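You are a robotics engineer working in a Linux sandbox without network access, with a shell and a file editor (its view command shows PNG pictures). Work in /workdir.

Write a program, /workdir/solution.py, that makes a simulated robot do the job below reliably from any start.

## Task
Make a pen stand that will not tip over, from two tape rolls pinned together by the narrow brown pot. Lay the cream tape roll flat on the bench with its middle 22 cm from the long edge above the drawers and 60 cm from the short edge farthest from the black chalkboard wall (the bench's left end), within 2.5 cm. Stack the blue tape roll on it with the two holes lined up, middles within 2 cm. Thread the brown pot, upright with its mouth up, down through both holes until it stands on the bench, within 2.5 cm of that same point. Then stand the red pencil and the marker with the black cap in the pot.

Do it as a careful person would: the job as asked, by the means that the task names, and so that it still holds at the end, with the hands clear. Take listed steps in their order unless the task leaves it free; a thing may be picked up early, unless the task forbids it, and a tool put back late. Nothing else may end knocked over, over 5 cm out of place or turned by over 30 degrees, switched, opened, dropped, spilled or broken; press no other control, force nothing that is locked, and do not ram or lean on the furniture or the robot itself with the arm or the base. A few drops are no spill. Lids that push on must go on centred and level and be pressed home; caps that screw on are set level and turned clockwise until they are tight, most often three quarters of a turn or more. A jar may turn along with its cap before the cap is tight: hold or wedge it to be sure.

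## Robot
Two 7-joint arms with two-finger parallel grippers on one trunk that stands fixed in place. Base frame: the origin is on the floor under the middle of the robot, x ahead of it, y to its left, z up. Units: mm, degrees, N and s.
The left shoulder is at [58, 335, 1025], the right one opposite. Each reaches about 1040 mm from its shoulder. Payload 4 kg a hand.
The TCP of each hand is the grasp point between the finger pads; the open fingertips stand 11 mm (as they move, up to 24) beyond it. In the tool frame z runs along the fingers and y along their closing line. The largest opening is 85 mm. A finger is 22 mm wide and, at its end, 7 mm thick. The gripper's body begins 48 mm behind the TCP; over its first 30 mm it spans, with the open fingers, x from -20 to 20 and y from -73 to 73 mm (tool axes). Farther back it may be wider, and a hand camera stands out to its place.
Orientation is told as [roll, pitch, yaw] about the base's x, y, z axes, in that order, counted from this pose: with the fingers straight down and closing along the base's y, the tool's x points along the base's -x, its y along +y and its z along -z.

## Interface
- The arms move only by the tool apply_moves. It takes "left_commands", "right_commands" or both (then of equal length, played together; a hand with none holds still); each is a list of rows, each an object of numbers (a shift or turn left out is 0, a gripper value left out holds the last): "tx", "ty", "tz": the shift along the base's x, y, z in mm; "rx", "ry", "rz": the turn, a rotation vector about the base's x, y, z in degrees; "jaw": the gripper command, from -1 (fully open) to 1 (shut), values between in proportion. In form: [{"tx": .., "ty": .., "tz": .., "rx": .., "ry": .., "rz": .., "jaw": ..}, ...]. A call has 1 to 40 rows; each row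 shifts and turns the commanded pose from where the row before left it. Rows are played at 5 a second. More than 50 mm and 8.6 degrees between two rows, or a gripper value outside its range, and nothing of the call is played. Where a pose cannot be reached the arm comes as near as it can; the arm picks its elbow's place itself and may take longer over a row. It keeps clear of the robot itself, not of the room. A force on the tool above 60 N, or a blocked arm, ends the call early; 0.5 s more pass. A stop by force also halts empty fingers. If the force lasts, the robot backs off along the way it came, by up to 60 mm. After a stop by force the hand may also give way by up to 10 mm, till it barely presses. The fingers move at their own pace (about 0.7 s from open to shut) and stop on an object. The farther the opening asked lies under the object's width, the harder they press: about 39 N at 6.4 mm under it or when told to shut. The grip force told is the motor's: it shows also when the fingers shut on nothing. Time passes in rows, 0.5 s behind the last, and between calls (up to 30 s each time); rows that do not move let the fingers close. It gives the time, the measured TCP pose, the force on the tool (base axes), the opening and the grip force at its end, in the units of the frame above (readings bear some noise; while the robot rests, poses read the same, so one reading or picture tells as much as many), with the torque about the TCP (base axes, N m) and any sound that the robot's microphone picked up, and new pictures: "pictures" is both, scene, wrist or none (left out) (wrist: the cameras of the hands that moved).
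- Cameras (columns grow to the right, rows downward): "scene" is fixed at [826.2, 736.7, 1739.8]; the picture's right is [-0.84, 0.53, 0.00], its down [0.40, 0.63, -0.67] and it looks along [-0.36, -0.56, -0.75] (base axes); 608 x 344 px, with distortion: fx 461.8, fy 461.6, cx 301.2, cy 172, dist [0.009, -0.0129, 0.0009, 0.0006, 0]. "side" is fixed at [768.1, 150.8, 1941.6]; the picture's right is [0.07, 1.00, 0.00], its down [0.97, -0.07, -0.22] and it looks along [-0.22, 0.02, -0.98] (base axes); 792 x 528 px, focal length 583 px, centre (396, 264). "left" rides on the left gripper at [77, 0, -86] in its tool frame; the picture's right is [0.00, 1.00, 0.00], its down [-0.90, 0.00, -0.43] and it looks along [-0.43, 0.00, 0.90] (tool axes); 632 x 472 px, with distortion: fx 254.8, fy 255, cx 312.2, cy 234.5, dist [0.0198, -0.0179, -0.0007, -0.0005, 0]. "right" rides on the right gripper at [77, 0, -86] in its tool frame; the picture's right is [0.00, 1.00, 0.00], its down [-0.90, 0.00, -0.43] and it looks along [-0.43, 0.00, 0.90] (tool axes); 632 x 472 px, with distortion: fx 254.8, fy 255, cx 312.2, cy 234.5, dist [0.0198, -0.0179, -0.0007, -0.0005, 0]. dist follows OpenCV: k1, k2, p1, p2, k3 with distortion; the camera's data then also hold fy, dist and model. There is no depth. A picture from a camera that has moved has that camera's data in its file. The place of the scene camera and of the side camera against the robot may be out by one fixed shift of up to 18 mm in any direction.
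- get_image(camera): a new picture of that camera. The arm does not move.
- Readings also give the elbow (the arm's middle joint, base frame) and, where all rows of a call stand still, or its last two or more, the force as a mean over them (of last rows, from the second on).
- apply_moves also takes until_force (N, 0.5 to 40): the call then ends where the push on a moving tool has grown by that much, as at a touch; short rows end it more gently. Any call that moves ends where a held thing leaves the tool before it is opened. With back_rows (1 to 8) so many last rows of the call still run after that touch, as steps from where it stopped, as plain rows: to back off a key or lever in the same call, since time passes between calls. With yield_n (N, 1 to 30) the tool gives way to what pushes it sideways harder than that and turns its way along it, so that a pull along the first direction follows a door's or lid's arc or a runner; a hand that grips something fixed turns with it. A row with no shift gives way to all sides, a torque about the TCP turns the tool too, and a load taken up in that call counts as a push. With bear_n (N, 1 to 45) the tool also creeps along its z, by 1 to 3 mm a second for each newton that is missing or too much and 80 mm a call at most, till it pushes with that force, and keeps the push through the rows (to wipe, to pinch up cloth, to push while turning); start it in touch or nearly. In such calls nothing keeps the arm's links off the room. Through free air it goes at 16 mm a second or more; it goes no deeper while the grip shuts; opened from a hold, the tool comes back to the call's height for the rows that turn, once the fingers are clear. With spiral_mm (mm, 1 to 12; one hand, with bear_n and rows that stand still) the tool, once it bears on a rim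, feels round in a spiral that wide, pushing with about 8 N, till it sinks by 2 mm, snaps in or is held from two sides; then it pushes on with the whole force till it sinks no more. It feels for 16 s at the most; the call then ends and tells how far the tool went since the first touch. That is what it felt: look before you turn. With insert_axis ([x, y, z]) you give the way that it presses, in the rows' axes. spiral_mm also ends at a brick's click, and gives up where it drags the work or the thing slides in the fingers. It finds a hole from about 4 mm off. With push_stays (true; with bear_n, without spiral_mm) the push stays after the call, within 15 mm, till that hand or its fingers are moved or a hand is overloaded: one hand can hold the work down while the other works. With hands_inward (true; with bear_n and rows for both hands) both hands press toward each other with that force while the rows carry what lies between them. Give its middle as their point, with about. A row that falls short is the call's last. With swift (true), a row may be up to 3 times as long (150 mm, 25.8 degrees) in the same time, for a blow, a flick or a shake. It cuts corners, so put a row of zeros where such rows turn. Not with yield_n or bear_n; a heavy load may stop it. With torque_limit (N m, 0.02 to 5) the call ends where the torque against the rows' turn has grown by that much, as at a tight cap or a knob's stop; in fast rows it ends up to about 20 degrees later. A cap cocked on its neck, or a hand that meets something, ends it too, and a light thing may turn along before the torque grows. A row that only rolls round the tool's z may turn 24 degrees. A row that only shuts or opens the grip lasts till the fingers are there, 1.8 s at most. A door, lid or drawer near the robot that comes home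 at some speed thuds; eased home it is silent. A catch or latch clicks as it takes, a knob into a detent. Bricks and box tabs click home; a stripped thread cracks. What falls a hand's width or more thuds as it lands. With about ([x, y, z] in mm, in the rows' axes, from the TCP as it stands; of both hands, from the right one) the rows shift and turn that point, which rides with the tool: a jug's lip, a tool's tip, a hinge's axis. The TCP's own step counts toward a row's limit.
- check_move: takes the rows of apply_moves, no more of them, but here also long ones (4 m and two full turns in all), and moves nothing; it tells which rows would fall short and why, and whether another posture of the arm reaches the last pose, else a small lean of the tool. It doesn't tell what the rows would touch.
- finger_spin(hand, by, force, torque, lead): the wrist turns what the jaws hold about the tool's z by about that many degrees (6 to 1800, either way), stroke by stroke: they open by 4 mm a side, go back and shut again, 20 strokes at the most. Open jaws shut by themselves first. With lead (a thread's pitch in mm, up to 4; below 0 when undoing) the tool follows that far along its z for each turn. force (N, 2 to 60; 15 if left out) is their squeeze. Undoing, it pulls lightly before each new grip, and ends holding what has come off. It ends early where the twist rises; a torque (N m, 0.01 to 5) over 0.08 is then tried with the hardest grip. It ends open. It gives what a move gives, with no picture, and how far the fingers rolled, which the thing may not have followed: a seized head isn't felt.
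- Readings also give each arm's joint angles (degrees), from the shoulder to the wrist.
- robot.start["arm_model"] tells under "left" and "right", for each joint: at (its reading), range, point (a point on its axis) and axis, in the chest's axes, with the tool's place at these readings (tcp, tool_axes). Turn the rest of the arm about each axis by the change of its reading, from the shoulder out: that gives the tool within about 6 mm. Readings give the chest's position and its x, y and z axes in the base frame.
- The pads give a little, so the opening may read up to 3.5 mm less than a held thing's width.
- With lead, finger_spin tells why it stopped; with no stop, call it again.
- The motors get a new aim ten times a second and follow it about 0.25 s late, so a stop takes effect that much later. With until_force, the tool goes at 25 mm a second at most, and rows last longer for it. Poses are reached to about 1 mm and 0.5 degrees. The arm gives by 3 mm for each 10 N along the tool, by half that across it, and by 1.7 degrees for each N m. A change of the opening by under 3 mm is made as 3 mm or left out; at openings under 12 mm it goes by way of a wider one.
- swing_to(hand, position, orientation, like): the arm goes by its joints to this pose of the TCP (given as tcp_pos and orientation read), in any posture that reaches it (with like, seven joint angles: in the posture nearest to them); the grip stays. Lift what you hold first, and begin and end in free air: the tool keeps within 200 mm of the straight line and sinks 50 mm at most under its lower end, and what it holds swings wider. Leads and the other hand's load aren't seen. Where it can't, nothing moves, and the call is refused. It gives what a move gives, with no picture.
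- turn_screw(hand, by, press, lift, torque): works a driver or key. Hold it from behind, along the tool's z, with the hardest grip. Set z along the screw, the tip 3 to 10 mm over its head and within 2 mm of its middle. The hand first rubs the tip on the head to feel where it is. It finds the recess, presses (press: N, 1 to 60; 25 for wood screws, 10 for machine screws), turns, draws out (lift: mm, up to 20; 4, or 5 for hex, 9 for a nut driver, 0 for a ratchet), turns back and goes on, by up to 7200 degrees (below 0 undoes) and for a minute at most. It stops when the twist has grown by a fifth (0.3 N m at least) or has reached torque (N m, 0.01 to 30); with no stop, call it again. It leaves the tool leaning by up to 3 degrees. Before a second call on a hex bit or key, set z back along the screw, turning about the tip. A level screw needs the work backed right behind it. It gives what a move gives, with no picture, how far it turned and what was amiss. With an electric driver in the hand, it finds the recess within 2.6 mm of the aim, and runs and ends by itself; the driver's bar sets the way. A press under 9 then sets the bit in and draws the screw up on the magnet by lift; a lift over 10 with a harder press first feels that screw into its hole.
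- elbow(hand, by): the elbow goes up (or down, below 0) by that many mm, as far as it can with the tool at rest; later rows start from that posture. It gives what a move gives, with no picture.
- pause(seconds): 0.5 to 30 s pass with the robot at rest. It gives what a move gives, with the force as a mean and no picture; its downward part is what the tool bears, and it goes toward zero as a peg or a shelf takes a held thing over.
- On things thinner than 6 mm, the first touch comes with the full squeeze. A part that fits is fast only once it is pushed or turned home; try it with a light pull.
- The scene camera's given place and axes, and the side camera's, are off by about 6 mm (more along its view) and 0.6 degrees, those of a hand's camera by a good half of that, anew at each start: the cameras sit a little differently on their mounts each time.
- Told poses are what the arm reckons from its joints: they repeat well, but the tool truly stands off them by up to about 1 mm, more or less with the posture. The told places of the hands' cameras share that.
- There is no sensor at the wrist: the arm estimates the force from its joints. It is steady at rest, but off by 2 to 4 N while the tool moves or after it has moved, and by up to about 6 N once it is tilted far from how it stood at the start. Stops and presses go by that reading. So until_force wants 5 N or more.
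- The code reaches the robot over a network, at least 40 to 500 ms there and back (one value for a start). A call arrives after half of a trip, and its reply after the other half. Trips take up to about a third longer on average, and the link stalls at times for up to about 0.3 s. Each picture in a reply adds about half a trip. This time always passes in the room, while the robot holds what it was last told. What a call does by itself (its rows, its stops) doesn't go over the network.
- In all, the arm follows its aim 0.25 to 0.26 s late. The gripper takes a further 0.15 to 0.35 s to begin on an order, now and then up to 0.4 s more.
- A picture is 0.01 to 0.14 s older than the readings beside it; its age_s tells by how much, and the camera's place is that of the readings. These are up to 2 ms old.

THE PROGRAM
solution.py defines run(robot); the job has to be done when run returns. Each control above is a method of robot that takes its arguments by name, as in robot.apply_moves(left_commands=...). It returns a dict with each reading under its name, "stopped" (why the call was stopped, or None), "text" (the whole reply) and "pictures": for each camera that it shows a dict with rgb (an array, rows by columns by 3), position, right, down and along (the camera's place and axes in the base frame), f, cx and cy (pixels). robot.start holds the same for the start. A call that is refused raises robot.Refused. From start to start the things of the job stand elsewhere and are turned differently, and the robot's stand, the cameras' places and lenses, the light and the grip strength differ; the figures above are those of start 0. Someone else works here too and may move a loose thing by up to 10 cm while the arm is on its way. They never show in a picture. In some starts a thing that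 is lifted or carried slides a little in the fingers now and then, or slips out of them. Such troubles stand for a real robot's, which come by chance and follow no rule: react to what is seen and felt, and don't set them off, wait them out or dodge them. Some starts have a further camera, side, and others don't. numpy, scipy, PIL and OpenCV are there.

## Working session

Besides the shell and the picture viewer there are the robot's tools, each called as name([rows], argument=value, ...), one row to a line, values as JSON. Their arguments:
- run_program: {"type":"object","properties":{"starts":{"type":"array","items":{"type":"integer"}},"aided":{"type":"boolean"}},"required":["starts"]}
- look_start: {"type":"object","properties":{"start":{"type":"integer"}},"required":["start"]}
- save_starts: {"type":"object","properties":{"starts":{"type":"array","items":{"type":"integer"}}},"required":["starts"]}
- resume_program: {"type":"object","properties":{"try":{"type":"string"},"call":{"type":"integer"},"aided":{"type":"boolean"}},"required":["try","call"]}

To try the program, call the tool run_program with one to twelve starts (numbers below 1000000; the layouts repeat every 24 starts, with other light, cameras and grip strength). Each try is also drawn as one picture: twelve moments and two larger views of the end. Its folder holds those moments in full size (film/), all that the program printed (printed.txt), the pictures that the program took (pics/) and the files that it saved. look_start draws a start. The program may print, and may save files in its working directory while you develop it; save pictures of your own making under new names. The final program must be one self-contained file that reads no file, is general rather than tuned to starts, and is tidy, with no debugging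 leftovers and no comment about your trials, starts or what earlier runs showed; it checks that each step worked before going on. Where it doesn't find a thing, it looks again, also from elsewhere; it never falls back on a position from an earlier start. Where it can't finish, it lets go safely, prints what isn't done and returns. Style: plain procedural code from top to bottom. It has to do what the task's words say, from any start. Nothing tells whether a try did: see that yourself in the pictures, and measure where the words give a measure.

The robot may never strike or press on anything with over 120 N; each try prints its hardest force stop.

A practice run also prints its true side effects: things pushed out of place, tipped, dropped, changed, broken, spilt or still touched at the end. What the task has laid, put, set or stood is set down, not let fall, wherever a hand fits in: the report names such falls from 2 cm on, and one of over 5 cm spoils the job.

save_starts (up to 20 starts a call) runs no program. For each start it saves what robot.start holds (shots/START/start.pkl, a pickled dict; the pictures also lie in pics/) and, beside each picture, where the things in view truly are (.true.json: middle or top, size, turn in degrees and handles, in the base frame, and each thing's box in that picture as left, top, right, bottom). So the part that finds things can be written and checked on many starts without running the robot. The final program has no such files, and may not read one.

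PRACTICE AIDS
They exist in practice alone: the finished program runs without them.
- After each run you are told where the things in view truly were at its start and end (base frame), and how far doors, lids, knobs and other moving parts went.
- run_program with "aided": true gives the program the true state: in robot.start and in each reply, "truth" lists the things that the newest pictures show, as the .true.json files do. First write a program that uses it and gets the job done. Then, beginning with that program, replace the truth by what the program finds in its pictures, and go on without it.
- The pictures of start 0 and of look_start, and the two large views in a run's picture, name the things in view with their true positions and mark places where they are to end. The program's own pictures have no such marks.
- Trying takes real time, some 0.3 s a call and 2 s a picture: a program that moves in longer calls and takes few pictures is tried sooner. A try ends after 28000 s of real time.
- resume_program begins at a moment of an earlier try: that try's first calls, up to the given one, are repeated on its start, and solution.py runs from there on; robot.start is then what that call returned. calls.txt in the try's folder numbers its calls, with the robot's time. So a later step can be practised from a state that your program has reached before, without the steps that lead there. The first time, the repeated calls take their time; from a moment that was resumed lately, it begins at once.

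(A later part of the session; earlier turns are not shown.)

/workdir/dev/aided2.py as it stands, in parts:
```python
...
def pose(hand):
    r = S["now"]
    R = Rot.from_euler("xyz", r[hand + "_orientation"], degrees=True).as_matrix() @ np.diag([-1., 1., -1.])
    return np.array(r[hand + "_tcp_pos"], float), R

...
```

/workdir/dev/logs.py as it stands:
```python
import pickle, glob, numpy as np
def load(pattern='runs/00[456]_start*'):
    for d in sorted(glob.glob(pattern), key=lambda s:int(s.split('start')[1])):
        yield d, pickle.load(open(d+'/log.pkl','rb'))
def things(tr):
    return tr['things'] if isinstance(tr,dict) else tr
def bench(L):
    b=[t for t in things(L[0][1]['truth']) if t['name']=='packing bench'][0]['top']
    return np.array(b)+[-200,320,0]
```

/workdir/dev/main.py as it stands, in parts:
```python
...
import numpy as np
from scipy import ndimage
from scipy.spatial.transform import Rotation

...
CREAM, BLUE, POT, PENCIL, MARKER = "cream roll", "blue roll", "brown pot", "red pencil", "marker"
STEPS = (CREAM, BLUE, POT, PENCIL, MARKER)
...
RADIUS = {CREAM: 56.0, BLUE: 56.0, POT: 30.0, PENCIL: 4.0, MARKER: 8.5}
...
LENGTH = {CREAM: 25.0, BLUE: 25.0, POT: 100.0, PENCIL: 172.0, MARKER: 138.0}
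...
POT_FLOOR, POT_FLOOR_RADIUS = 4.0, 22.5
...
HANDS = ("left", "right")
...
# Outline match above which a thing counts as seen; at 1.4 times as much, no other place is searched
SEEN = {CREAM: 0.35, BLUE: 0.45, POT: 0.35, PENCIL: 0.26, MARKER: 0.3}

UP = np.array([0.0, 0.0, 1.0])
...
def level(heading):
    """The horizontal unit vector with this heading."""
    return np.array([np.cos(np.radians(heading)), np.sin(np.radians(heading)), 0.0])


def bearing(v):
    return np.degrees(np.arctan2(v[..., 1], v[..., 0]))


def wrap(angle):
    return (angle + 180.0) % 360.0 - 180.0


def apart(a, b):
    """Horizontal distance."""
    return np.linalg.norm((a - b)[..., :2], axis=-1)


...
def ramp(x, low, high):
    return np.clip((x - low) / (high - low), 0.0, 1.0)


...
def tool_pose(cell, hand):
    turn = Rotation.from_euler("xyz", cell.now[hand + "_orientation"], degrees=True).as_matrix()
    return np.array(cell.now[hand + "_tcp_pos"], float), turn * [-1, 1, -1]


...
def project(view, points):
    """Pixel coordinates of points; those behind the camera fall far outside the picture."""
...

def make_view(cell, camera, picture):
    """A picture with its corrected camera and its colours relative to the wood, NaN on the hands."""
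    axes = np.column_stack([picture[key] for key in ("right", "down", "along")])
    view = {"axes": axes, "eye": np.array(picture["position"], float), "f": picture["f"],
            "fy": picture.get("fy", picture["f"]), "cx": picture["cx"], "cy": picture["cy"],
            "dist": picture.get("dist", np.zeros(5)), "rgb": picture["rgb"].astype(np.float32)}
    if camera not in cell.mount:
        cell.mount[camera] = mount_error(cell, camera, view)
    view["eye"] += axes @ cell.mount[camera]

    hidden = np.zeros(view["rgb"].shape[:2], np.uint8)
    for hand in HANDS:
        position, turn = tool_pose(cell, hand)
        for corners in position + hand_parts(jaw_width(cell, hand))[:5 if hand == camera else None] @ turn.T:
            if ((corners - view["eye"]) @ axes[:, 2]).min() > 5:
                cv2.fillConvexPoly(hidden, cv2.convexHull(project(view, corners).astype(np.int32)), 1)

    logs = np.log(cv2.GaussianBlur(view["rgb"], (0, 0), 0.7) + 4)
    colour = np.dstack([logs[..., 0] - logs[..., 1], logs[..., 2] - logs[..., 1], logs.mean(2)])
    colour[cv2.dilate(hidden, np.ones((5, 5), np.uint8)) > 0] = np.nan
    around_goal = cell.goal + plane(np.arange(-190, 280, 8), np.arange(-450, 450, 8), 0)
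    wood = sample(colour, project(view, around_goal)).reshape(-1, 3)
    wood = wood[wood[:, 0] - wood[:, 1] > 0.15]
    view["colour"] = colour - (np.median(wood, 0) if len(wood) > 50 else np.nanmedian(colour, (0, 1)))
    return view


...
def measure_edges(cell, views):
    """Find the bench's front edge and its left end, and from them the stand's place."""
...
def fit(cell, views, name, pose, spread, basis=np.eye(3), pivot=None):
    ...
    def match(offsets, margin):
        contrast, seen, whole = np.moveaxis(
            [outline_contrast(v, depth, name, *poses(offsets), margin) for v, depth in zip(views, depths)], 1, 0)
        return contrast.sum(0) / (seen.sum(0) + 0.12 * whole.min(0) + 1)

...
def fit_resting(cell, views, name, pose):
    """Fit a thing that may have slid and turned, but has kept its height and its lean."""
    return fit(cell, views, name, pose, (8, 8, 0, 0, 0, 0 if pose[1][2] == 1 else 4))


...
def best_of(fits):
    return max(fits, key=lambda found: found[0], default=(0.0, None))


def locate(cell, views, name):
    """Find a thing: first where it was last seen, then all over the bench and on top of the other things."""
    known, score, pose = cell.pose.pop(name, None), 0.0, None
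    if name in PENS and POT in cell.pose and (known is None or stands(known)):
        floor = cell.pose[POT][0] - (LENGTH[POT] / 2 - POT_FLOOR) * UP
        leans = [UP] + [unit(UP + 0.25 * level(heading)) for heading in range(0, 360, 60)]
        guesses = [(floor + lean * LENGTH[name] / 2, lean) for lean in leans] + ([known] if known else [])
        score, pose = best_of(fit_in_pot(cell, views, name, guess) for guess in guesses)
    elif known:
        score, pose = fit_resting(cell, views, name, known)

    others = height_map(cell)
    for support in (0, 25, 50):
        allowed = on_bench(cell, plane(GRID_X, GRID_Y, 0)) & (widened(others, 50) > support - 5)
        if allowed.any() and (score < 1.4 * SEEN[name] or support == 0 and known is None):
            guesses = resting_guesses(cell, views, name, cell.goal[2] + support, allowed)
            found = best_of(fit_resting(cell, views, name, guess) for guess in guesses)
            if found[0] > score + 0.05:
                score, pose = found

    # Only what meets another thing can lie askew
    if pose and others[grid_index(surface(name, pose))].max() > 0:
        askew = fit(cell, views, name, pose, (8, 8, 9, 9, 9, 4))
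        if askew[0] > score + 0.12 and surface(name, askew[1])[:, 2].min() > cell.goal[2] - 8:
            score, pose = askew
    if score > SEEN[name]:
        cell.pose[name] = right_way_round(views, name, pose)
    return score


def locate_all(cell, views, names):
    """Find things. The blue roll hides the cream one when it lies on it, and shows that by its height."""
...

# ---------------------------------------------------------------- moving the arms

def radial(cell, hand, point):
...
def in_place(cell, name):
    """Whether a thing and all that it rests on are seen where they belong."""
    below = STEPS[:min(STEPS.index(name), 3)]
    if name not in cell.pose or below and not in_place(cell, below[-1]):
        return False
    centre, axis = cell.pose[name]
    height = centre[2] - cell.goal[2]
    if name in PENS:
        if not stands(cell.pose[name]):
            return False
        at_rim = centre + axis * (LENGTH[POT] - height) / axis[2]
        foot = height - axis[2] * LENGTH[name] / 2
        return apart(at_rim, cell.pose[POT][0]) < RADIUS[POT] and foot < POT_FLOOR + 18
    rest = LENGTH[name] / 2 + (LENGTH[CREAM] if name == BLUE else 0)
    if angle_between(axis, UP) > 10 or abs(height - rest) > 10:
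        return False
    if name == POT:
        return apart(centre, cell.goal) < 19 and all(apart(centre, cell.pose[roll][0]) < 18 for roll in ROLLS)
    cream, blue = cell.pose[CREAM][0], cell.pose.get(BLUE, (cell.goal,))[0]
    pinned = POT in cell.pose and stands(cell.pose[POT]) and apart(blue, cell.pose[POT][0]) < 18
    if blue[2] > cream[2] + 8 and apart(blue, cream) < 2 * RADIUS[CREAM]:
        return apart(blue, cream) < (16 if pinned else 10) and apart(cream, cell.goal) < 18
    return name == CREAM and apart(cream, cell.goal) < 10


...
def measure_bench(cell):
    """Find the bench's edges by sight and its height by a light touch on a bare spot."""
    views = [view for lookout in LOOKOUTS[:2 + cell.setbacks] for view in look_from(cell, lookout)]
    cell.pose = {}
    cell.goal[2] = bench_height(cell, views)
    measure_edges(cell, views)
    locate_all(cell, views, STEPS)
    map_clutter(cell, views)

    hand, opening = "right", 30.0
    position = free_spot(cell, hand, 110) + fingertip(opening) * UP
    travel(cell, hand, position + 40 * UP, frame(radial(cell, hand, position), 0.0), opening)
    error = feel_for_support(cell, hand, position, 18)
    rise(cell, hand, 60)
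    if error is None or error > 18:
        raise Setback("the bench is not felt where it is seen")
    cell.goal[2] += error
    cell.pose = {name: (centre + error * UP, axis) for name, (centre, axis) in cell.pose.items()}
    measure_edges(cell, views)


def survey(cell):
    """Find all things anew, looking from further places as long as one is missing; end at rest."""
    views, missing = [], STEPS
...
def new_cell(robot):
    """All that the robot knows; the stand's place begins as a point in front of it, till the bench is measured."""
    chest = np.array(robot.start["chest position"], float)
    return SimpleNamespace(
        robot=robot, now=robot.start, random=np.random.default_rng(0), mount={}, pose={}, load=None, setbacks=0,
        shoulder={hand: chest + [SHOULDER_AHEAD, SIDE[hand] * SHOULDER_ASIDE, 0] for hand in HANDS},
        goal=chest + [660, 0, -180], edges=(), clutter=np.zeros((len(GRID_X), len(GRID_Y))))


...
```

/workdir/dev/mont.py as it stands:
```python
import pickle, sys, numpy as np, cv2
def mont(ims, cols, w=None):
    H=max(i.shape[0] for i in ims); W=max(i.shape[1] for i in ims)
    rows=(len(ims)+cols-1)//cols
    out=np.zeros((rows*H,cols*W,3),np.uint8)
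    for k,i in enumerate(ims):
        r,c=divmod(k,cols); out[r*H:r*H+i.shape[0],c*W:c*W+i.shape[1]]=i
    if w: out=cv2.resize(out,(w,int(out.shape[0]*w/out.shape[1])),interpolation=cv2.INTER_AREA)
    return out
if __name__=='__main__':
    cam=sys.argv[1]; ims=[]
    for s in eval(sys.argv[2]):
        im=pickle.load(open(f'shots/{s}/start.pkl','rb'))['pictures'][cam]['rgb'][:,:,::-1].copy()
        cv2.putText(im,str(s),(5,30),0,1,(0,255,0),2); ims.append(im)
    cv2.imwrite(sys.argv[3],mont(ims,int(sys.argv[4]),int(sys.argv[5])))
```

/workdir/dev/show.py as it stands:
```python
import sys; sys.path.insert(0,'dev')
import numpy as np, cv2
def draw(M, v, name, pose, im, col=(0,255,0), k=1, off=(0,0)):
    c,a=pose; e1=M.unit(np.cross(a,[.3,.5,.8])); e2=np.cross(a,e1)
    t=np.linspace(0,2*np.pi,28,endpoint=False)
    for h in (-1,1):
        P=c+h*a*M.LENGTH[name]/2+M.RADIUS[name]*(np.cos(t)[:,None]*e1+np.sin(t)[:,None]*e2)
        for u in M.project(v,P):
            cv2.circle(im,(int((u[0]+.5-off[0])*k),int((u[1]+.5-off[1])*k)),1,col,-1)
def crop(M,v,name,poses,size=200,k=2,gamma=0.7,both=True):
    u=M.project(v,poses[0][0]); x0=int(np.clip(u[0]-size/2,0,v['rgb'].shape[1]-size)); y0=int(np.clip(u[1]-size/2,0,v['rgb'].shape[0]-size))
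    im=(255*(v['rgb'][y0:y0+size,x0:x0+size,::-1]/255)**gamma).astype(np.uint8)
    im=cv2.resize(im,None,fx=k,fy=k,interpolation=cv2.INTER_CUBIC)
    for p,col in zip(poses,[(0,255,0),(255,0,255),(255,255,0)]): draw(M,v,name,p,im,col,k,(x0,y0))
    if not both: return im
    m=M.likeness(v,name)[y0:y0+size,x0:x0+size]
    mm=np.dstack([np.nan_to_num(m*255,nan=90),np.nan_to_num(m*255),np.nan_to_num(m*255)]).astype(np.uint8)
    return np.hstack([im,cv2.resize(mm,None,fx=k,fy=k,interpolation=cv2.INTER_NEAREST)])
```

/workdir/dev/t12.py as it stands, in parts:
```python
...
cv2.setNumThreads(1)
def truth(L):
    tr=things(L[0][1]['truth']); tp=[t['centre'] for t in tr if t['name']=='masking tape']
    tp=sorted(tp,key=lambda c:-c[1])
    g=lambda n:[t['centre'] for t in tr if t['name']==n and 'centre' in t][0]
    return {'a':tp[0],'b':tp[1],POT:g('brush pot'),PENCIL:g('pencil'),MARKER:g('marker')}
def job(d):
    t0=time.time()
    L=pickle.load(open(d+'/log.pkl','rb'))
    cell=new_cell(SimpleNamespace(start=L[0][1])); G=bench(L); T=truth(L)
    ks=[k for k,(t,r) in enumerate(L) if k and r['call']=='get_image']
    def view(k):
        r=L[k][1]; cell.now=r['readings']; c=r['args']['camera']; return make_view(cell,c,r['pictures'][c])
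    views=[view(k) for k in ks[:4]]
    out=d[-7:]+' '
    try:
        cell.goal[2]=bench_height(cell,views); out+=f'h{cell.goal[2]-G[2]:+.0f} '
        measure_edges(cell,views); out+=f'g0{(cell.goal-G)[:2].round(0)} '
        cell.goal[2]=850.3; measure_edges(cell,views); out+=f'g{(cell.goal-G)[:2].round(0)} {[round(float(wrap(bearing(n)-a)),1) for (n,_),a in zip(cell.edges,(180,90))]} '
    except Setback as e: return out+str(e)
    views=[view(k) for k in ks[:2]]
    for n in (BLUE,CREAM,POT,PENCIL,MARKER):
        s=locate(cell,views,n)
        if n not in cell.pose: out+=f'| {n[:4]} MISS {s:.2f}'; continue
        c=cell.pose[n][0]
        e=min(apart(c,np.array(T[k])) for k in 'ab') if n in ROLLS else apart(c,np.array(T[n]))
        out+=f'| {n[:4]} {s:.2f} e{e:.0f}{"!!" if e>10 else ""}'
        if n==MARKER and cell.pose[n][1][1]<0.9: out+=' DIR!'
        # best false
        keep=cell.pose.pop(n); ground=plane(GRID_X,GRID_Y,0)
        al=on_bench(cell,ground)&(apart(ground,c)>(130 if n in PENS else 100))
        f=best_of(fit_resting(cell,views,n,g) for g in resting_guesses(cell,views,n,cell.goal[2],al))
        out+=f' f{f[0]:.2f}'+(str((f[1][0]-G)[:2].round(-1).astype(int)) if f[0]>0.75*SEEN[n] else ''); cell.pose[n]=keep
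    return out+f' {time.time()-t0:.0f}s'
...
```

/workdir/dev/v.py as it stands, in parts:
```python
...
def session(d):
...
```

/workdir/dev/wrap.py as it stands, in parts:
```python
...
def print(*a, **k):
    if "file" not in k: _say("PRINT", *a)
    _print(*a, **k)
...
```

View /workdir/dev/m1.png

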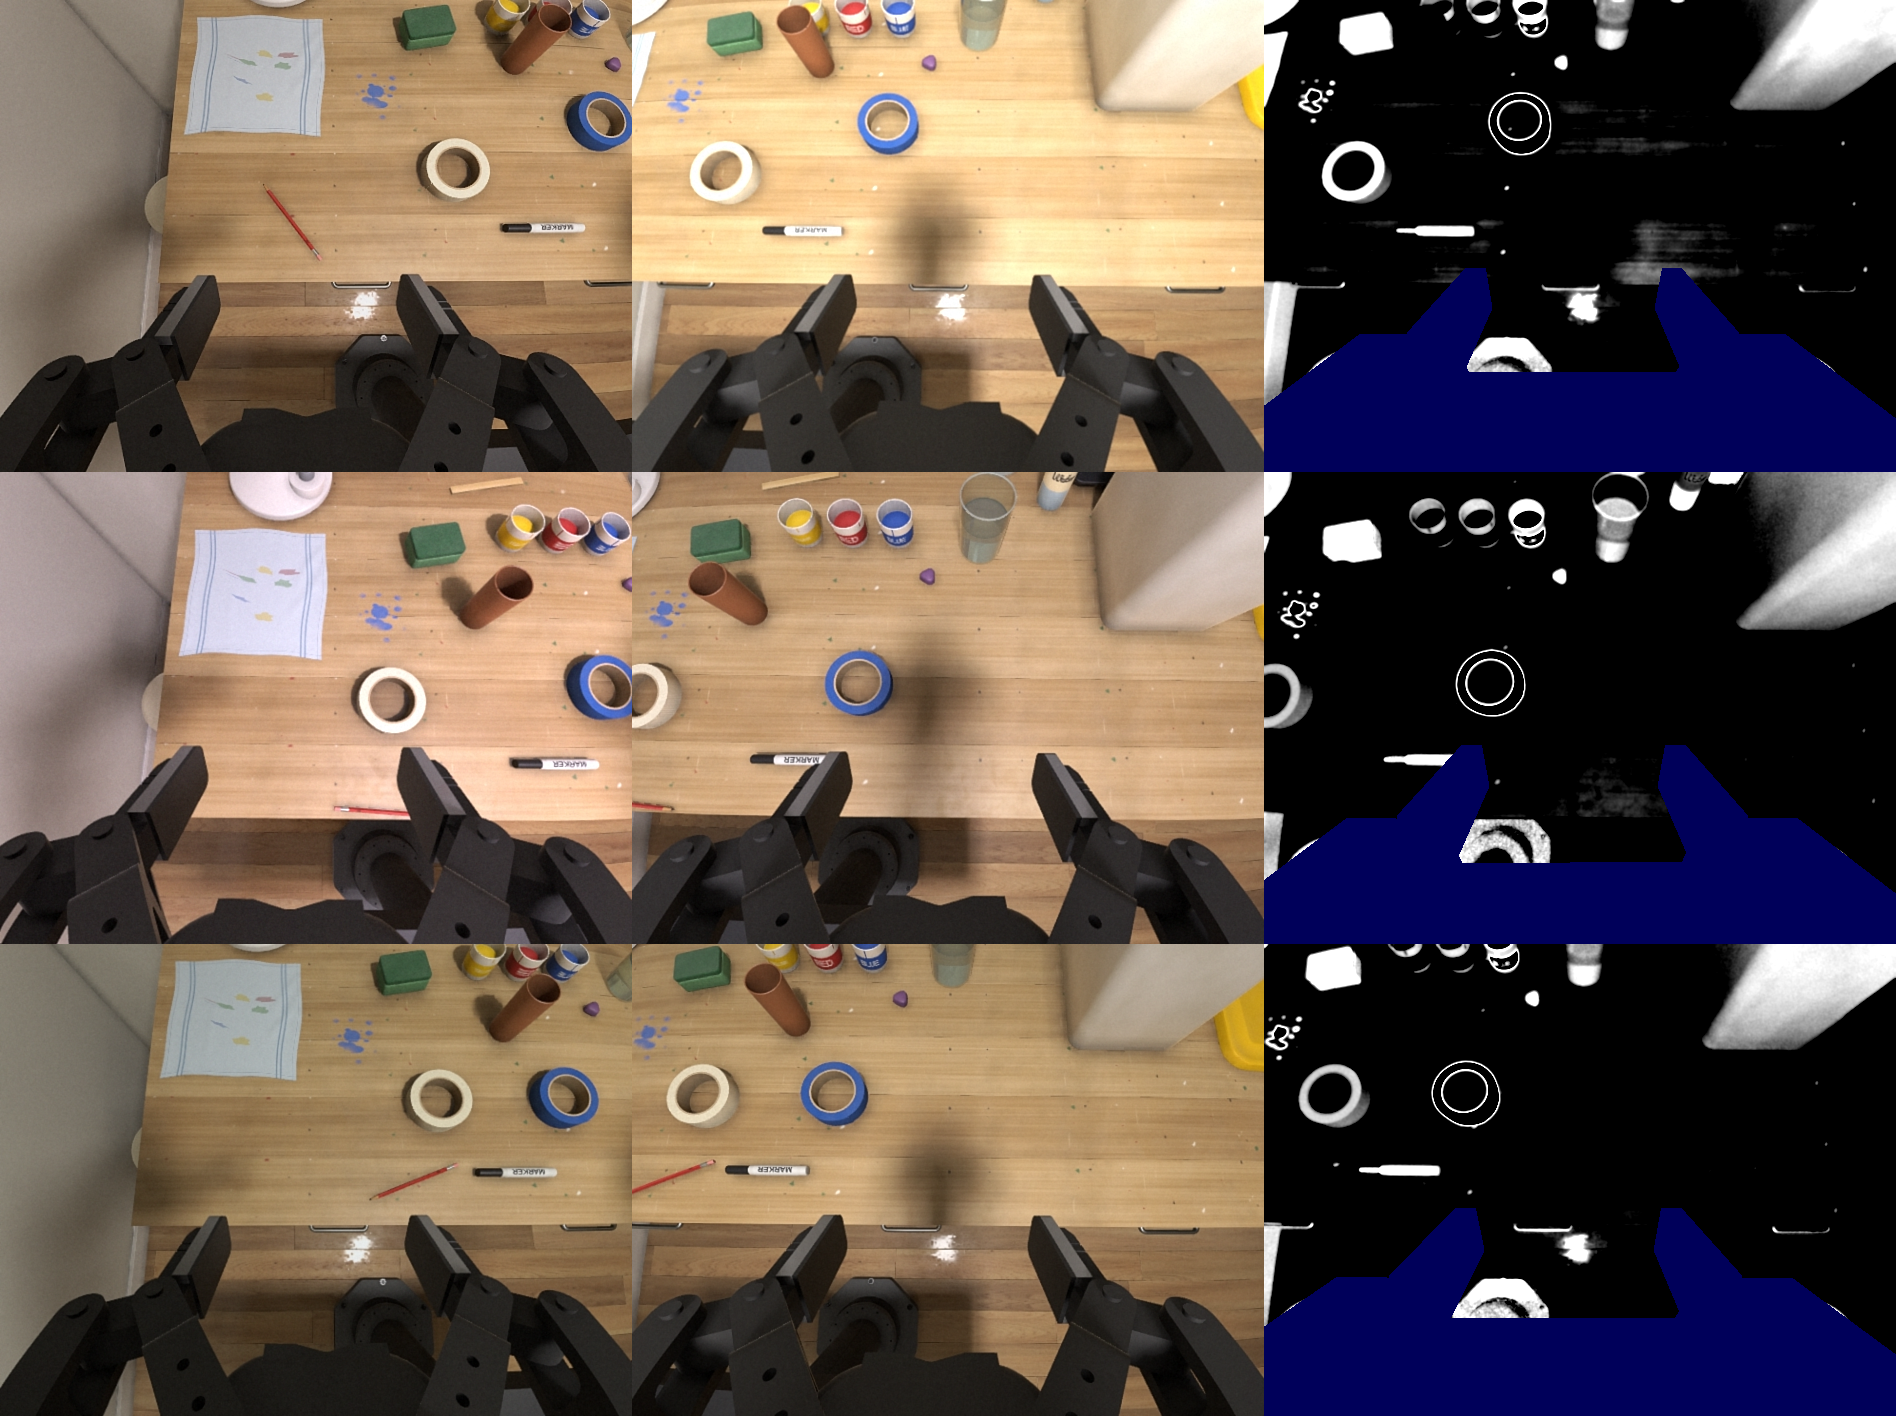

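```bash
cd /workdir; cat > dev/t10.py <<'EOF'
from v import *
from t12 import truth
for d in ('runs/010_start29','runs/010_start33','runs/011_start46','runs/010_start28','runs/010_start24'):
    L,cell,view=session(d); ks=[k for k,(t,r) in enumerate(L) if k and r['call']=='get_image']
    T=truth(L); vs=[view(k) for k in ks]; print(d)
    for n,c in ((CREAM,T['a']),(BLUE,T['b']),(POT,T[POT]),(MARKER,np.add(T[MARKER],[0,3.5,0]))):
        c=np.array(c,float); c[2]+=.5*(n!=POT); o=''
        for v in vs:
            s,p=fit_resting(cell,[v],n,(c,UP if n!=MARKER else level(90))); o+=f' {s:.2f}({p[0][0]-c[0]:+3.0f},{p[0][1]-c[1]:+3.0f})'
        print(f'  {n[:6]}',o)
EOF
python dev/t10.py
```

```text
runs/010_start29
  cream   0.57( +3, +2) 0.45( -1, -3) 0.62( +3, +0) 0.46( -2, -3) 0.55( +1, +1) 0.48( -0, -1) 0.54( +2, +4) 0.43( -0, -2)
  blue r  0.83( +3, +4) 0.85( -2, -3) 0.86( +3, +3) 0.88( -1, -2) 0.84( +3, +2) 0.83( -2, -3) 0.00( +0, +0) 0.81( -3, -4)
  brown   0.64( +2, +5) 0.64( -5, -6) 0.00( -0, -0) 0.27( -7, -4) 0.53( +1, +5) 0.60( -4, -5) 0.48( -1, +9) 0.61( -6, -8)
  marker  0.77( +3, +3) 0.66( -1, -0) 0.78( +3, +3) 0.73( -0, -1) 0.76( +4, +1) 0.67( -2, +1) 0.69( +3, +3) 0.66( -1, -2)
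runs/010_start33
  cream   0.59( -0, -3) 0.52( +6, +2) 0.65( -1, -1) 0.62( +6, -1) 0.58( -1, +1) 0.59( +5, +2) 0.54( -2, -3) 0.00( +0, -0)
  blue r  0.82( -4, -4) 0.87( +3, -1) 0.87( -3, -4) 0.87( +2, -2) 0.86( -5, -1) 0.88( +2, -0) 0.00( +0, +0) 0.86( +4, -2)
  brown   0.67( -3, -2) 0.68( +5, -3) 0.68( -1, -4) 0.69( +5, -2) 0.64( -3, -1) 0.66( +4, -0) 0.63( -4, -4) 0.51( +4, -7)
  marker  0.72( -3, -3) 0.72( +4, -1) 0.62( -3, +1) 0.69( +4, +1) 0.00( -0, -0) 0.00( -0, +0) 0.66( -5, -5) 0.72( +5, +0)
runs/011_start46
  cream   0.55( +3, +4) 0.62( +2, +3) 0.63( +4, +2) 0.65( +2, +2) 0.53( +4, +0) 0.62( +1, +3) 0.51( +1, +7) 0.20( -4,+10)
  blue r  0.84( +2, +6) 0.87( +1, +1) 0.88( +3, +4) 0.88( +1, +0) 0.84( +4, +4) 0.85( +0, +1) 0.60( -0, +8) 0.87( +1, +2)
  brown   0.60( +4, +4) 0.71( +2, +0) 0.41( +0, +7) 0.46( -3, -3) 0.65( +3, +5) 0.66( +1, +1) 0.61( -1,+10) 0.63( -0, -2)
  marker  0.73( +3, +5) 0.74( +2, +5) 0.67( +4, +5) 0.77( +1, +3) 0.49( +9, +4) 0.29( +4, +4) 0.72( +2, +9) 0.72( +2, +5)
runs/010_start28
  cream   0.56( +3, +1) 0.46( -2, -8) 0.63( +5, +0) 0.52( -1, -7) 0.59( +3, -1) 0.56( -0, -4) 0.56( +4, +1) 0.00( +0, -0)
  blue r  0.87( +4, -1) 0.87( -1, -3) 0.88( +3, -1) 0.89( -0, -3) 0.86( +3, -2) 0.80( -1, -2) 0.35( +2, +3) 0.86( -2, -4)
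  brown   0.61( +2, +2) 0.69( -4, -6) 0.47( +1, +3) 0.59( -4, -6) 0.60( +2, +1) 0.64( -2, -4) 0.51( +2, +5) 0.64( -5, -8)
  marker  0.73( +3, +2) 0.75( +0, -1) 0.58( +4, +1) 0.75( +1, -1) 0.34(-12,-25) 0.00( -0, +0) 0.75( +4, +1) 0.71( -0, -1)
runs/010_start24
  cream   0.42( +1, +1) 0.43( +2, +3) 0.49( -0, +1) 0.53( +3, +0) 0.44( -1, -1) 0.53( +3, +2) 0.38( +2, -0) 0.00( +0, -0)
  blue r  0.75( +4, -2) 0.86( +1, +0) 0.85( +2, -0) 0.87( +1, -0) 0.82( +1, -4) 0.83( +0, +0) 0.17( -0, -2) 0.85( +2, +0)
  brown   0.59( -0, +4) 0.66( -0, -2) 0.52( -1, +5) 0.66( +1, -1) 0.67( +1, -1) 0.62( +1, -1) 0.30( +3, +5) 0.67( +2, -1)
  marker  0.55( +2, -4) 0.66( +1, +3) 0.59( +1, -2) 0.70( +1, +2) 0.66( +0, -5) 0.42( -5, -1) 0.59( +4, -8) 0.66( +2, +3)
```

```bash
cd /workdir; python - <<'EOF'
s=open('dev/main.py').read()
def rep(a,b):
    global s
    assert s.count(a)==1,(s.count(a),a)
    s=s.replace(a,b)
rep("from scipy import ndimage\n","from scipy import ndimage, optimize\n")
rep('''def make_view(cell, camera, picture):
''','''def skewed(view, skew):
    """The view with its camera turned about the TCP by a rotation vector in the camera's own axes."""
    turn = Rotation.from_rotvec(np.radians(view["axes"] @ skew)).as_matrix()
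    return {**view, "axes": turn @ view["axes"], "eye": view["tcp"] + turn @ (view["eye"] - view["tcp"])}


def make_view(cell, camera, picture):
''')
rep('''            "dist": picture.get("dist", np.zeros(5)), "rgb": picture["rgb"].astype(np.float32)}
''','''            "dist": picture.get("dist", np.zeros(5)), "rgb": picture["rgb"].astype(np.float32),
            "camera": camera, "tcp": tool_pose(cell, camera)[0]}
''')
rep('''    view["eye"] += axes @ cell.mount[camera]
''','''    view["eye"] += axes @ cell.mount[camera]
    view = skewed(view, cell.skew[camera])
''')
rep('''# ---------------------------------------------------------------- moving the arms
''','''def align_cameras(cell, views):
    """Find the slight turns of the two cameras with which all views agree on the rolls and the pot."""
    names = [name for name in (CREAM, BLUE, POT) if name in cell.pose]
    fits = [(view, k, *fit_resting(cell, [view], name, cell.pose[name]))
            for view in views for k, name in enumerate(names)]
    sightings = [(view, k, pose[0]) for view, k, score, pose in fits if score > 1.2 * SEEN[names[k]]]

    def misfit(unknowns):
        skews, shifts = dict(zip(HANDS, unknowns[:6].reshape(2, 3))), unknowns[6:].reshape(-1, 2)
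        pixels = [project(skewed(view, skews[view["camera"]]), cell.pose[names[k]][0] + [*shifts[k], 0])
                  - project(view, seen) for view, k, seen in sightings]
        return np.concatenate([1.5 * unknowns[:6], *pixels])

    best = optimize.least_squares(misfit, np.zeros(6 + 2 * len(names)), loss="soft_l1").x
    skews = dict(zip(HANDS, best[:6].reshape(2, 3)))
    cell.skew = {hand: cell.skew[hand] + skews[hand] for hand in HANDS}
    return [skewed(view, skews[view["camera"]]) for view in views]


# ---------------------------------------------------------------- moving the arms
''')
rep('''    cell.pose = {name: (centre + error * UP, axis) for name, (centre, axis) in cell.pose.items()}
    measure_edges(cell, views)
''','''    cell.pose = {name: (centre + error * UP, axis) for name, (centre, axis) in cell.pose.items()}
    views = align_cameras(cell, views)
    measure_edges(cell, views)
    cell.pose = {}
    locate_all(cell, views, STEPS)
''')
rep('''        robot=robot, now=robot.start, random=np.random.default_rng(0), mount={}, pose={}, load=None, setbacks=0,
''','''        robot=robot, now=robot.start, random=np.random.default_rng(0), pose={}, load=None, setbacks=0,
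        mount={}, skew={hand: np.zeros(3) for hand in HANDS},
''')
open('dev/main.py','w').write(s)
s=open('dev/t12.py').read()
rep("views=[view(k) for k in ks[:4]]","views=[view(k) for k in ks[:NV]]")
rep("def truth","NV=int(os.environ.get('NV',4))\ndef truth")
rep("        cell.goal[2]=850.3; measure_edges","""        locate_all(cell,views,STEPS); out+=''.join('-' if n in cell.pose else 'X' for n in STEPS)
        err=850.3-cell.goal[2]; cell.pose={n:(c+err*UP,a) for n,(c,a) in cell.pose.items()}; cell.goal[2]=850.3
        views=align_cameras(cell,views); cell.pose={}
        measure_edges""")
rep("out+=f'g{(cell.goal-G)[:2].round(0)} {[round(float(wrap(bearing(n)-a)),1) for (n,_),a in zip(cell.edges,(180,90))]} '","out+=f'g{(cell.goal-G)[:2].round(0)} '")
open('dev/t12.py','w').write(s)
EOF
time python dev/t12.py
```

```text
start24 h+1 g0[-2.  4.] -----g[2. 6.] | blue 0.82 e5 f0.06| crea 0.46 e7 f0.10| brow 0.68 e6 f0.24| red  0.57 e5 f0.13| mark 0.63 e5 f0.29[370 390] 13s
start25 h+0 g0[-4.  2.] -----g[0. 2.] | blue 0.89 e1 f0.05| crea 0.54 e1 f0.18| brow 0.72 e1 f0.15| red  0.75 e6 f0.07| mark 0.75 e3 f0.26[120 560] 14s
start26 h+1 g0[0. 2.] -----g[0. 4.] | blue 0.91 e2 f0.06| crea 0.62 e3 f0.12| brow 0.73 e2 f0.20| red  0.83 e8 f0.09| mark 0.75 e5 f0.27[130 560] 13s
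start27 h+0 g0[2. 2.] -----g[0. 2.] | blue 0.92 e2 f0.06| crea 0.58 e3 f0.17| brow 0.72 e3 f0.30[-240 -310]| red  0.77 e5 f0.07| mark 0.77 e3 f0.25[120 560] 14s
start28 h-2 g0[-2.  6.] -----g[2. 4.] | blue 0.93 e4 f0.06| crea 0.57 e5 f0.12| brow 0.70 e4 f0.18| red  0.74 e8 f0.11| mark 0.78 e5 f0.23[310 500] 14s
start29 h-5 g0[-2. 10.] -----g[-2.  4.] | blue 0.90 e3 f0.09| crea 0.55 e2 f0.11| brow 0.67 e3 f0.25| red  0.85 e7 f0.14| mark 0.75 e4 f0.29[360 380] 14s
start30 h+2 g0[-2. -0.] -----g[-2.  2.] | blue 0.89 e2 f0.07| crea 0.60 e2 f0.11| brow 0.73 e3 f0.28[ 330 -170]| red  0.81 e5 f0.11| mark 0.74 e4 f0.26[120 560] 13s
start31 h-0 g0[-2.  4.] -----g[0. 4.] | blue 0.91 e2 f0.06| crea 0.61 e2 f0.14| brow 0.75 e2 f0.16| red  0.85 e5 f0.11| mark 0.80 e5 f0.26[120 560] 13s
start32 h+3 g0[-2. -2.] -----g[-0.  2.] | blue 0.89 e2 f0.06| crea 0.58 e2 f0.12| brow 0.70 e1 f0.17| red  0.79 e3 f0.09| mark 0.72 e4 f0.24[310 500] 13s
start33 h+2 g0[-2. -2.] ---X-g[2. 2.] | blue 0.90 e3 f0.06| crea 0.59 e3 f0.17| brow 0.72 e3 f0.18| red  0.73 e7 f0.08| mark 0.74 e3 f0.24[120 320] 17s
start34 h+3 g0[-0. -0.] -----g[2. 2.] | blue 0.90 e3 f0.05| crea 0.59 e3 f0.14| brow 0.74 e3 f0.19| red  0.64 e3 f0.12| mark 0.80 e4 f0.26[130 560] 13s
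start35 h+3 g0[-2.  0.] -----g[-4.  4.] | blue 0.87 e1 f0.10| crea 0.47 e1 f0.12| brow 0.62 e1 f0.24| red  0.62 e6 f0.08| mark 0.60 e6 f0.32[350 390] 13s
start36 h+3 g0[-2. -0.] -----g[0. 4.] | blue 0.89 e3 f0.07| crea 0.61 e2 f0.15| brow 0.69 e2 f0.20| red  0.55 e7 f0.10| mark 0.75 e5 f0.26[120 560] 13s
start37 h+0 g0[-2.  4.] -----g[0. 2.] | blue 0.91 e2 f0.05| crea 0.61 e2 f0.12| brow 0.70 e3 f0.18| red  0.66 e6 f0.12| mark 0.77 e4 f0.25[310 490] 13s
start38 h+2 g0[-4. -0.] -----g[-4.  2.] | blue 0.87 e1 f0.16| crea 0.59 e1 f0.11| brow 0.68 e1 f0.19| red  0.44 e3 f0.11| mark 0.74 e5 f0.29[350 410] 14s
start39 h-0 g0[-4.  2.] -----g[-2. -0.] | blue 0.91 e1 f0.06| crea 0.55 e0 f0.14| brow 0.66 e0 f0.18| red  0.72 e6 f0.07| mark 0.72 e4 f0.26[120 560] 14s
start40 h+4 g0[ 0. -2.] -----g[0. 4.] | blue 0.91 e3 f0.13| crea 0.60 e4 f0.11| brow 0.73 e4 f0.25| red  0.80 e7 f0.19| mark 0.73 e4 f0.25[130 560] 14s
start41 h+1 g0[-2.  0.] -----g[-0.  2.] | blue 0.90 e2 f0.05| crea 0.61 e3 f0.14| brow 0.72 e2 f0.14| red  0.42 e3 f0.08| mark 0.73 e5 f0.27[130 560] 14s
start42 h-1 g0[-2.  4.] -----g[-0.  2.] | blue 0.90 e2 f0.09| crea 0.61 e4 f0.11| brow 0.72 e4 f0.22| red  0.60 e2 f0.09| mark 0.71 e5 f0.31[360 410] 14s
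start43 h-1 g0[-4.  4.] -----g[-4.  2.] | blue 0.90 e1 f0.08| crea 0.51 e2 f0.13| brow 0.62 e2 f0.27[ 330 -140]| red  0.79 e5 f0.15| mark 0.72 e5 f0.36[350 410] 14s
start44 h-2 g0[0. 8.] -----g[0. 4.] | blue 0.91 e1 f0.06| crea 0.58 e2 f0.12| brow 0.72 e2 f0.13| red  0.85 e4 f0.08| mark 0.76 e5 f0.26[120 560] 14s
start45 h+3 g0[ 0. -4.] -----g[0. 2.] | blue 0.91 e1 f0.06| crea 0.61 e1 f0.11| brow 0.65 e2 f0.24| red  0.65 e1 f0.07| mark 0.75 e6 f0.26[130 560] 14s
start46 h-3 g0[-0. 12.] -----g[-0.  4.] | blue 0.89 e2 f0.08| crea 0.62 e2 f0.13| brow 0.72 e2 f0.26| red  0.77 e6 f0.11| mark 0.77 e5 f0.45[370 440] 14s
start47 h+3 g0[0. 5.] -----g[0. 3.] | blue 0.91 e3 f0.07| crea 0.56 e4 f0.14| brow 0.69 e4 f0.22| red  0.57 e4 f0.22[ 370 -180]| mark 0.71 e6 f0.27[130 560] 14s
real	2m46.594s
user	5m24.500s
sys	0m2.003s
```

```bash
cd /workdir; python - <<'EOF'
s=open('dev/main.py').read()
def rep(a,b):
    global s
    assert s.count(a)==1,(s.count(a),a)
    s=s.replace(a,b)
rep("SEEN = {CREAM: 0.35, BLUE: 0.45, POT: 0.35, PENCIL: 0.26, MARKER: 0.3}","SEEN = {CREAM: 0.3, BLUE: 0.4, POT: 0.33, PENCIL: 0.24, MARKER: 0.33}")
rep("0.12 * whole.min(0)","0.16 * whole.min(0)")
rep('''            found = best_of(fit_resting(cell, views, name, guess) for guess in guesses)
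            if found[0] > score + 0.05:
                score, pose = found
''','''            fits = [fit_resting(cell, views, name, guess) for guess in guesses]
            # The farther a find lies from the work place, the more it has to convince
            found = best_of((s - 0.2 * ramp(apart(p[0], cell.goal), 300, 550), p) for s, p in fits)
            if found[0] > score + 0.05:
                score, pose = found
''')
rep('''        at_rim = centre + axis * (LENGTH[POT] - height) / axis[2]
        foot = height - axis[2] * LENGTH[name] / 2
        return apart(at_rim, cell.pose[POT][0]) < RADIUS[POT] and foot < POT_FLOOR + 18
''','''        inside = centre + axis * (0.65 * LENGTH[POT] - height) / axis[2]
        foot = height - axis[2] * LENGTH[name] / 2
        return apart(inside, cell.pose[POT][0]) < RADIUS[POT] - 2 and foot < POT_FLOOR + 18
''')
open('dev/main.py','w').write(s)
EOF
cat dev/main.py dev/wrap.py > solution.py
```

```text
(no output)
```

run_program(starts=[7,12,16,17], aided=true)

```text
start 7: the program ran to its end; ended at 330 s after 172 calls; force stops 0; side effects: none; picture: runs/012_start7/film.png
truly, at the start (base frame, mm): masking tape middle [627.0, 212.0, 862.0], turned 79.0 degrees; packing bench top [862.0, -320.0, 850.0], turned -90.0 degrees; masking tape middle [747.0, -166.0, 862.0], turned 153.0 degrees; brush pot middle [779.0, 47.0, 900.0], turned -10.0 degrees; pencil middle [477.0, 66.0, 854.0], turned 108.0 degrees; brush pot top [779.0, 47.0, 854.0], turned -10.0 degrees; marker middle [532.0, -86.0, 858.0], turned -90.0 degrees; marker cap middle [532.0, -32.0, 858.0], turned -90.0 degrees
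truly, at the end (base frame, mm): masking tape middle [661.0, 3.0, 862.0], turned 62.0 degrees; packing bench top [862.0, -320.0, 850.0], turned -90.0 degrees; masking tape middle [663.0, -3.0, 887.0], turned 165.0 degrees; brush pot middle [664.0, -7.0, 900.0], turned -5.0 degrees; pencil middle [684.0, -7.0, 938.0], turned -178.0 degrees; brush pot top [664.0, -7.0, 854.0], turned -5.0 degrees; marker middle [660.0, 7.0, 918.0], turned -16.0 degrees; marker cap middle [660.0, 7.0, 972.0], turned -16.0 degrees
truly, parts that move: left bench drawer slides from 0 (shut) to 360 (open) mm: 0 at the start, 0 to 0 on the way, 0 at the end; desk fan speed dial turns from 0 (shut) to 120 (open) degrees: 0 at the start, 0 to 0 on the way, 0 at the end; middle bench drawer slides from 0 (shut) to 360 (open) mm: 0 at the start, 0 to 0 on the way, 0 at the end
Setback: the brown pot has moved
Setback: the hand has no room to put the marker down
The pen stand is built and both pens stand in it.

start 12: the program ran to its end; ended at 248 s after 126 calls; force stops 0; side effects: none; picture: runs/012_start12/film.png
truly, at the start (base frame, mm): masking tape middle [677.0, 13.0, 862.0], turned -158.0 degrees; packing bench top [862.0, -370.0, 850.0], turned -90.0 degrees; masking tape middle [767.0, -213.0, 862.0], turned -176.0 degrees; brush pot middle [847.0, -46.0, 900.0], turned 167.0 degrees; pencil middle [500.0, 85.0, 854.0], turned 13.0 degrees; brush pot top [847.0, -46.0, 854.0], turned 167.0 degrees; marker middle [532.0, -136.0, 858.0], turned -90.0 degrees; marker cap middle [532.0, -82.0, 858.0], turned -90.0 degrees; left bench drawer middle [649.0, 177.0, 730.0], slid to 0.0 (shut 0.0, open 360.0)
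truly, at the end (base frame, mm): masking tape middle [660.0, -50.0, 862.0], turned -162.0 degrees; packing bench top [862.0, -370.0, 850.0], turned -90.0 degrees; masking tape middle [662.0, -56.0, 887.0], turned -162.0 degrees; brush pot middle [659.0, -49.0, 900.0], turned 172.0 degrees; pencil middle [679.0, -50.0, 939.0], turned -2.0 degrees; brush pot top [659.0, -49.0, 854.0], turned 172.0 degrees; marker middle [647.0, -39.0, 918.0], turned 29.0 degrees; marker cap middle [647.0, -39.0, 972.0], turned 29.0 degrees
truly, parts that move: left bench drawer slides from 0 (shut) to 360 (open) mm: 0 at the start, 0 to 0 on the way, 0 at the end; desk fan speed dial turns from 0 (shut) to 120 (open) degrees: 0 at the start, 0 to 0 on the way, 0 at the end; middle bench drawer slides from 0 (shut) to 360 (open) mm: 0 at the start, 0 to 0 on the way, 0 at the end
The pen stand is built and both pens stand in it.

start 16: the program ran to its end; ended at 341 s after 165 calls; force stops 0; side effects: none; picture: runs/012_start16/film.png
truly, at the start (base frame, mm): masking tape middle [722.0, 207.0, 862.0], turned 3.0 degrees; packing bench top [912.0, -320.0, 850.0], turned -90.0 degrees; masking tape middle [711.0, -138.0, 862.0], turned -106.0 degrees; brush pot middle [841.0, -37.0, 900.0], turned -46.0 degrees; pencil middle [588.0, 196.0, 854.0], turned 97.0 degrees; brush pot top [841.0, -37.0, 854.0], turned -46.0 degrees; marker middle [582.0, -86.0, 858.0], turned -90.0 degrees; marker cap middle [582.0, -32.0, 858.0], turned -90.0 degrees
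truly, at the end (base frame, mm): masking tape middle [711.0, 4.0, 862.0], turned 18.0 degrees; packing bench top [912.0, -320.0, 850.0], turned -90.0 degrees; masking tape middle [711.0, 5.0, 887.0], turned -104.0 degrees; brush pot middle [701.0, 9.0, 900.0], turned -43.0 degrees; pencil middle [721.0, 9.0, 939.0], turned 3.0 degrees; brush pot top [701.0, 9.0, 854.0], turned -43.0 degrees; marker middle [687.0, 7.0, 918.0], turned 28.0 degrees; marker cap middle [687.0, 7.0, 972.0], turned 28.0 degrees
truly, parts that move: middle bench drawer slides from 0 (shut) to 360 (open) mm: 0 at the start, 0 to 0 on the way, 0 at the end; left bench drawer slides from 0 (shut) to 360 (open) mm: 0 at the start, 0 to 0 on the way, 0 at the end; desk fan speed dial turns from 0 (shut) to 120 (open) degrees: 0 at the start, 0 to 0 on the way, 0 at the end
Setback: the right hand did not get where it should
The pen stand is built and both pens stand in it.

start 17: the program ran to its end; ended at 396 s after 214 calls; force stops 0; side effects: none; picture: runs/012_start17/film.png
truly, at the start (base frame, mm): masking tape middle [704.0, 71.0, 862.0], turned 75.0 degrees; packing bench top [862.0, -320.0, 850.0], turned -90.0 degrees; masking tape middle [666.0, -215.0, 862.0], turned -76.0 degrees; brush pot middle [790.0, -122.0, 900.0], turned 61.0 degrees; pencil middle [504.0, 191.0, 854.0], turned -87.0 degrees; brush pot top [790.0, -122.0, 854.0], turned 61.0 degrees; marker middle [532.0, -86.0, 858.0], turned -90.0 degrees; marker cap middle [532.0, -32.0, 858.0], turned -90.0 degrees
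truly, at the end (base frame, mm): masking tape middle [659.0, 3.0, 862.0], turned 67.0 degrees; packing bench top [862.0, -320.0, 850.0], turned -90.0 degrees; masking tape middle [660.0, -2.0, 887.0], turned -58.0 degrees; brush pot middle [658.0, -2.0, 900.0], turned 73.0 degrees; pencil middle [678.0, 3.0, 938.0], turned -158.0 degrees; brush pot top [658.0, -2.0, 854.0], turned 73.0 degrees; marker middle [652.0, 11.0, 918.0], turned 30.0 degrees; marker cap middle [652.0, 11.0, 972.0], turned 30.0 degrees
truly, parts that move: middle bench drawer slides from 0 (shut) to 360 (open) mm: 0 at the start, 0 to 0 on the way, 0 at the end; left bench drawer slides from 0 (shut) to 360 (open) mm: 0 at the start, 0 to 0 on the way, 0 at the end; desk fan speed dial turns from 0 (shut) to 120 (open) degrees: 0 at the start, 0 to 0 on the way, 0 at the end
Setback: the red pencil is not between the fingers
Setback: the red pencil does not come to rest where it should
The pen stand is built and both pens stand in it.
```

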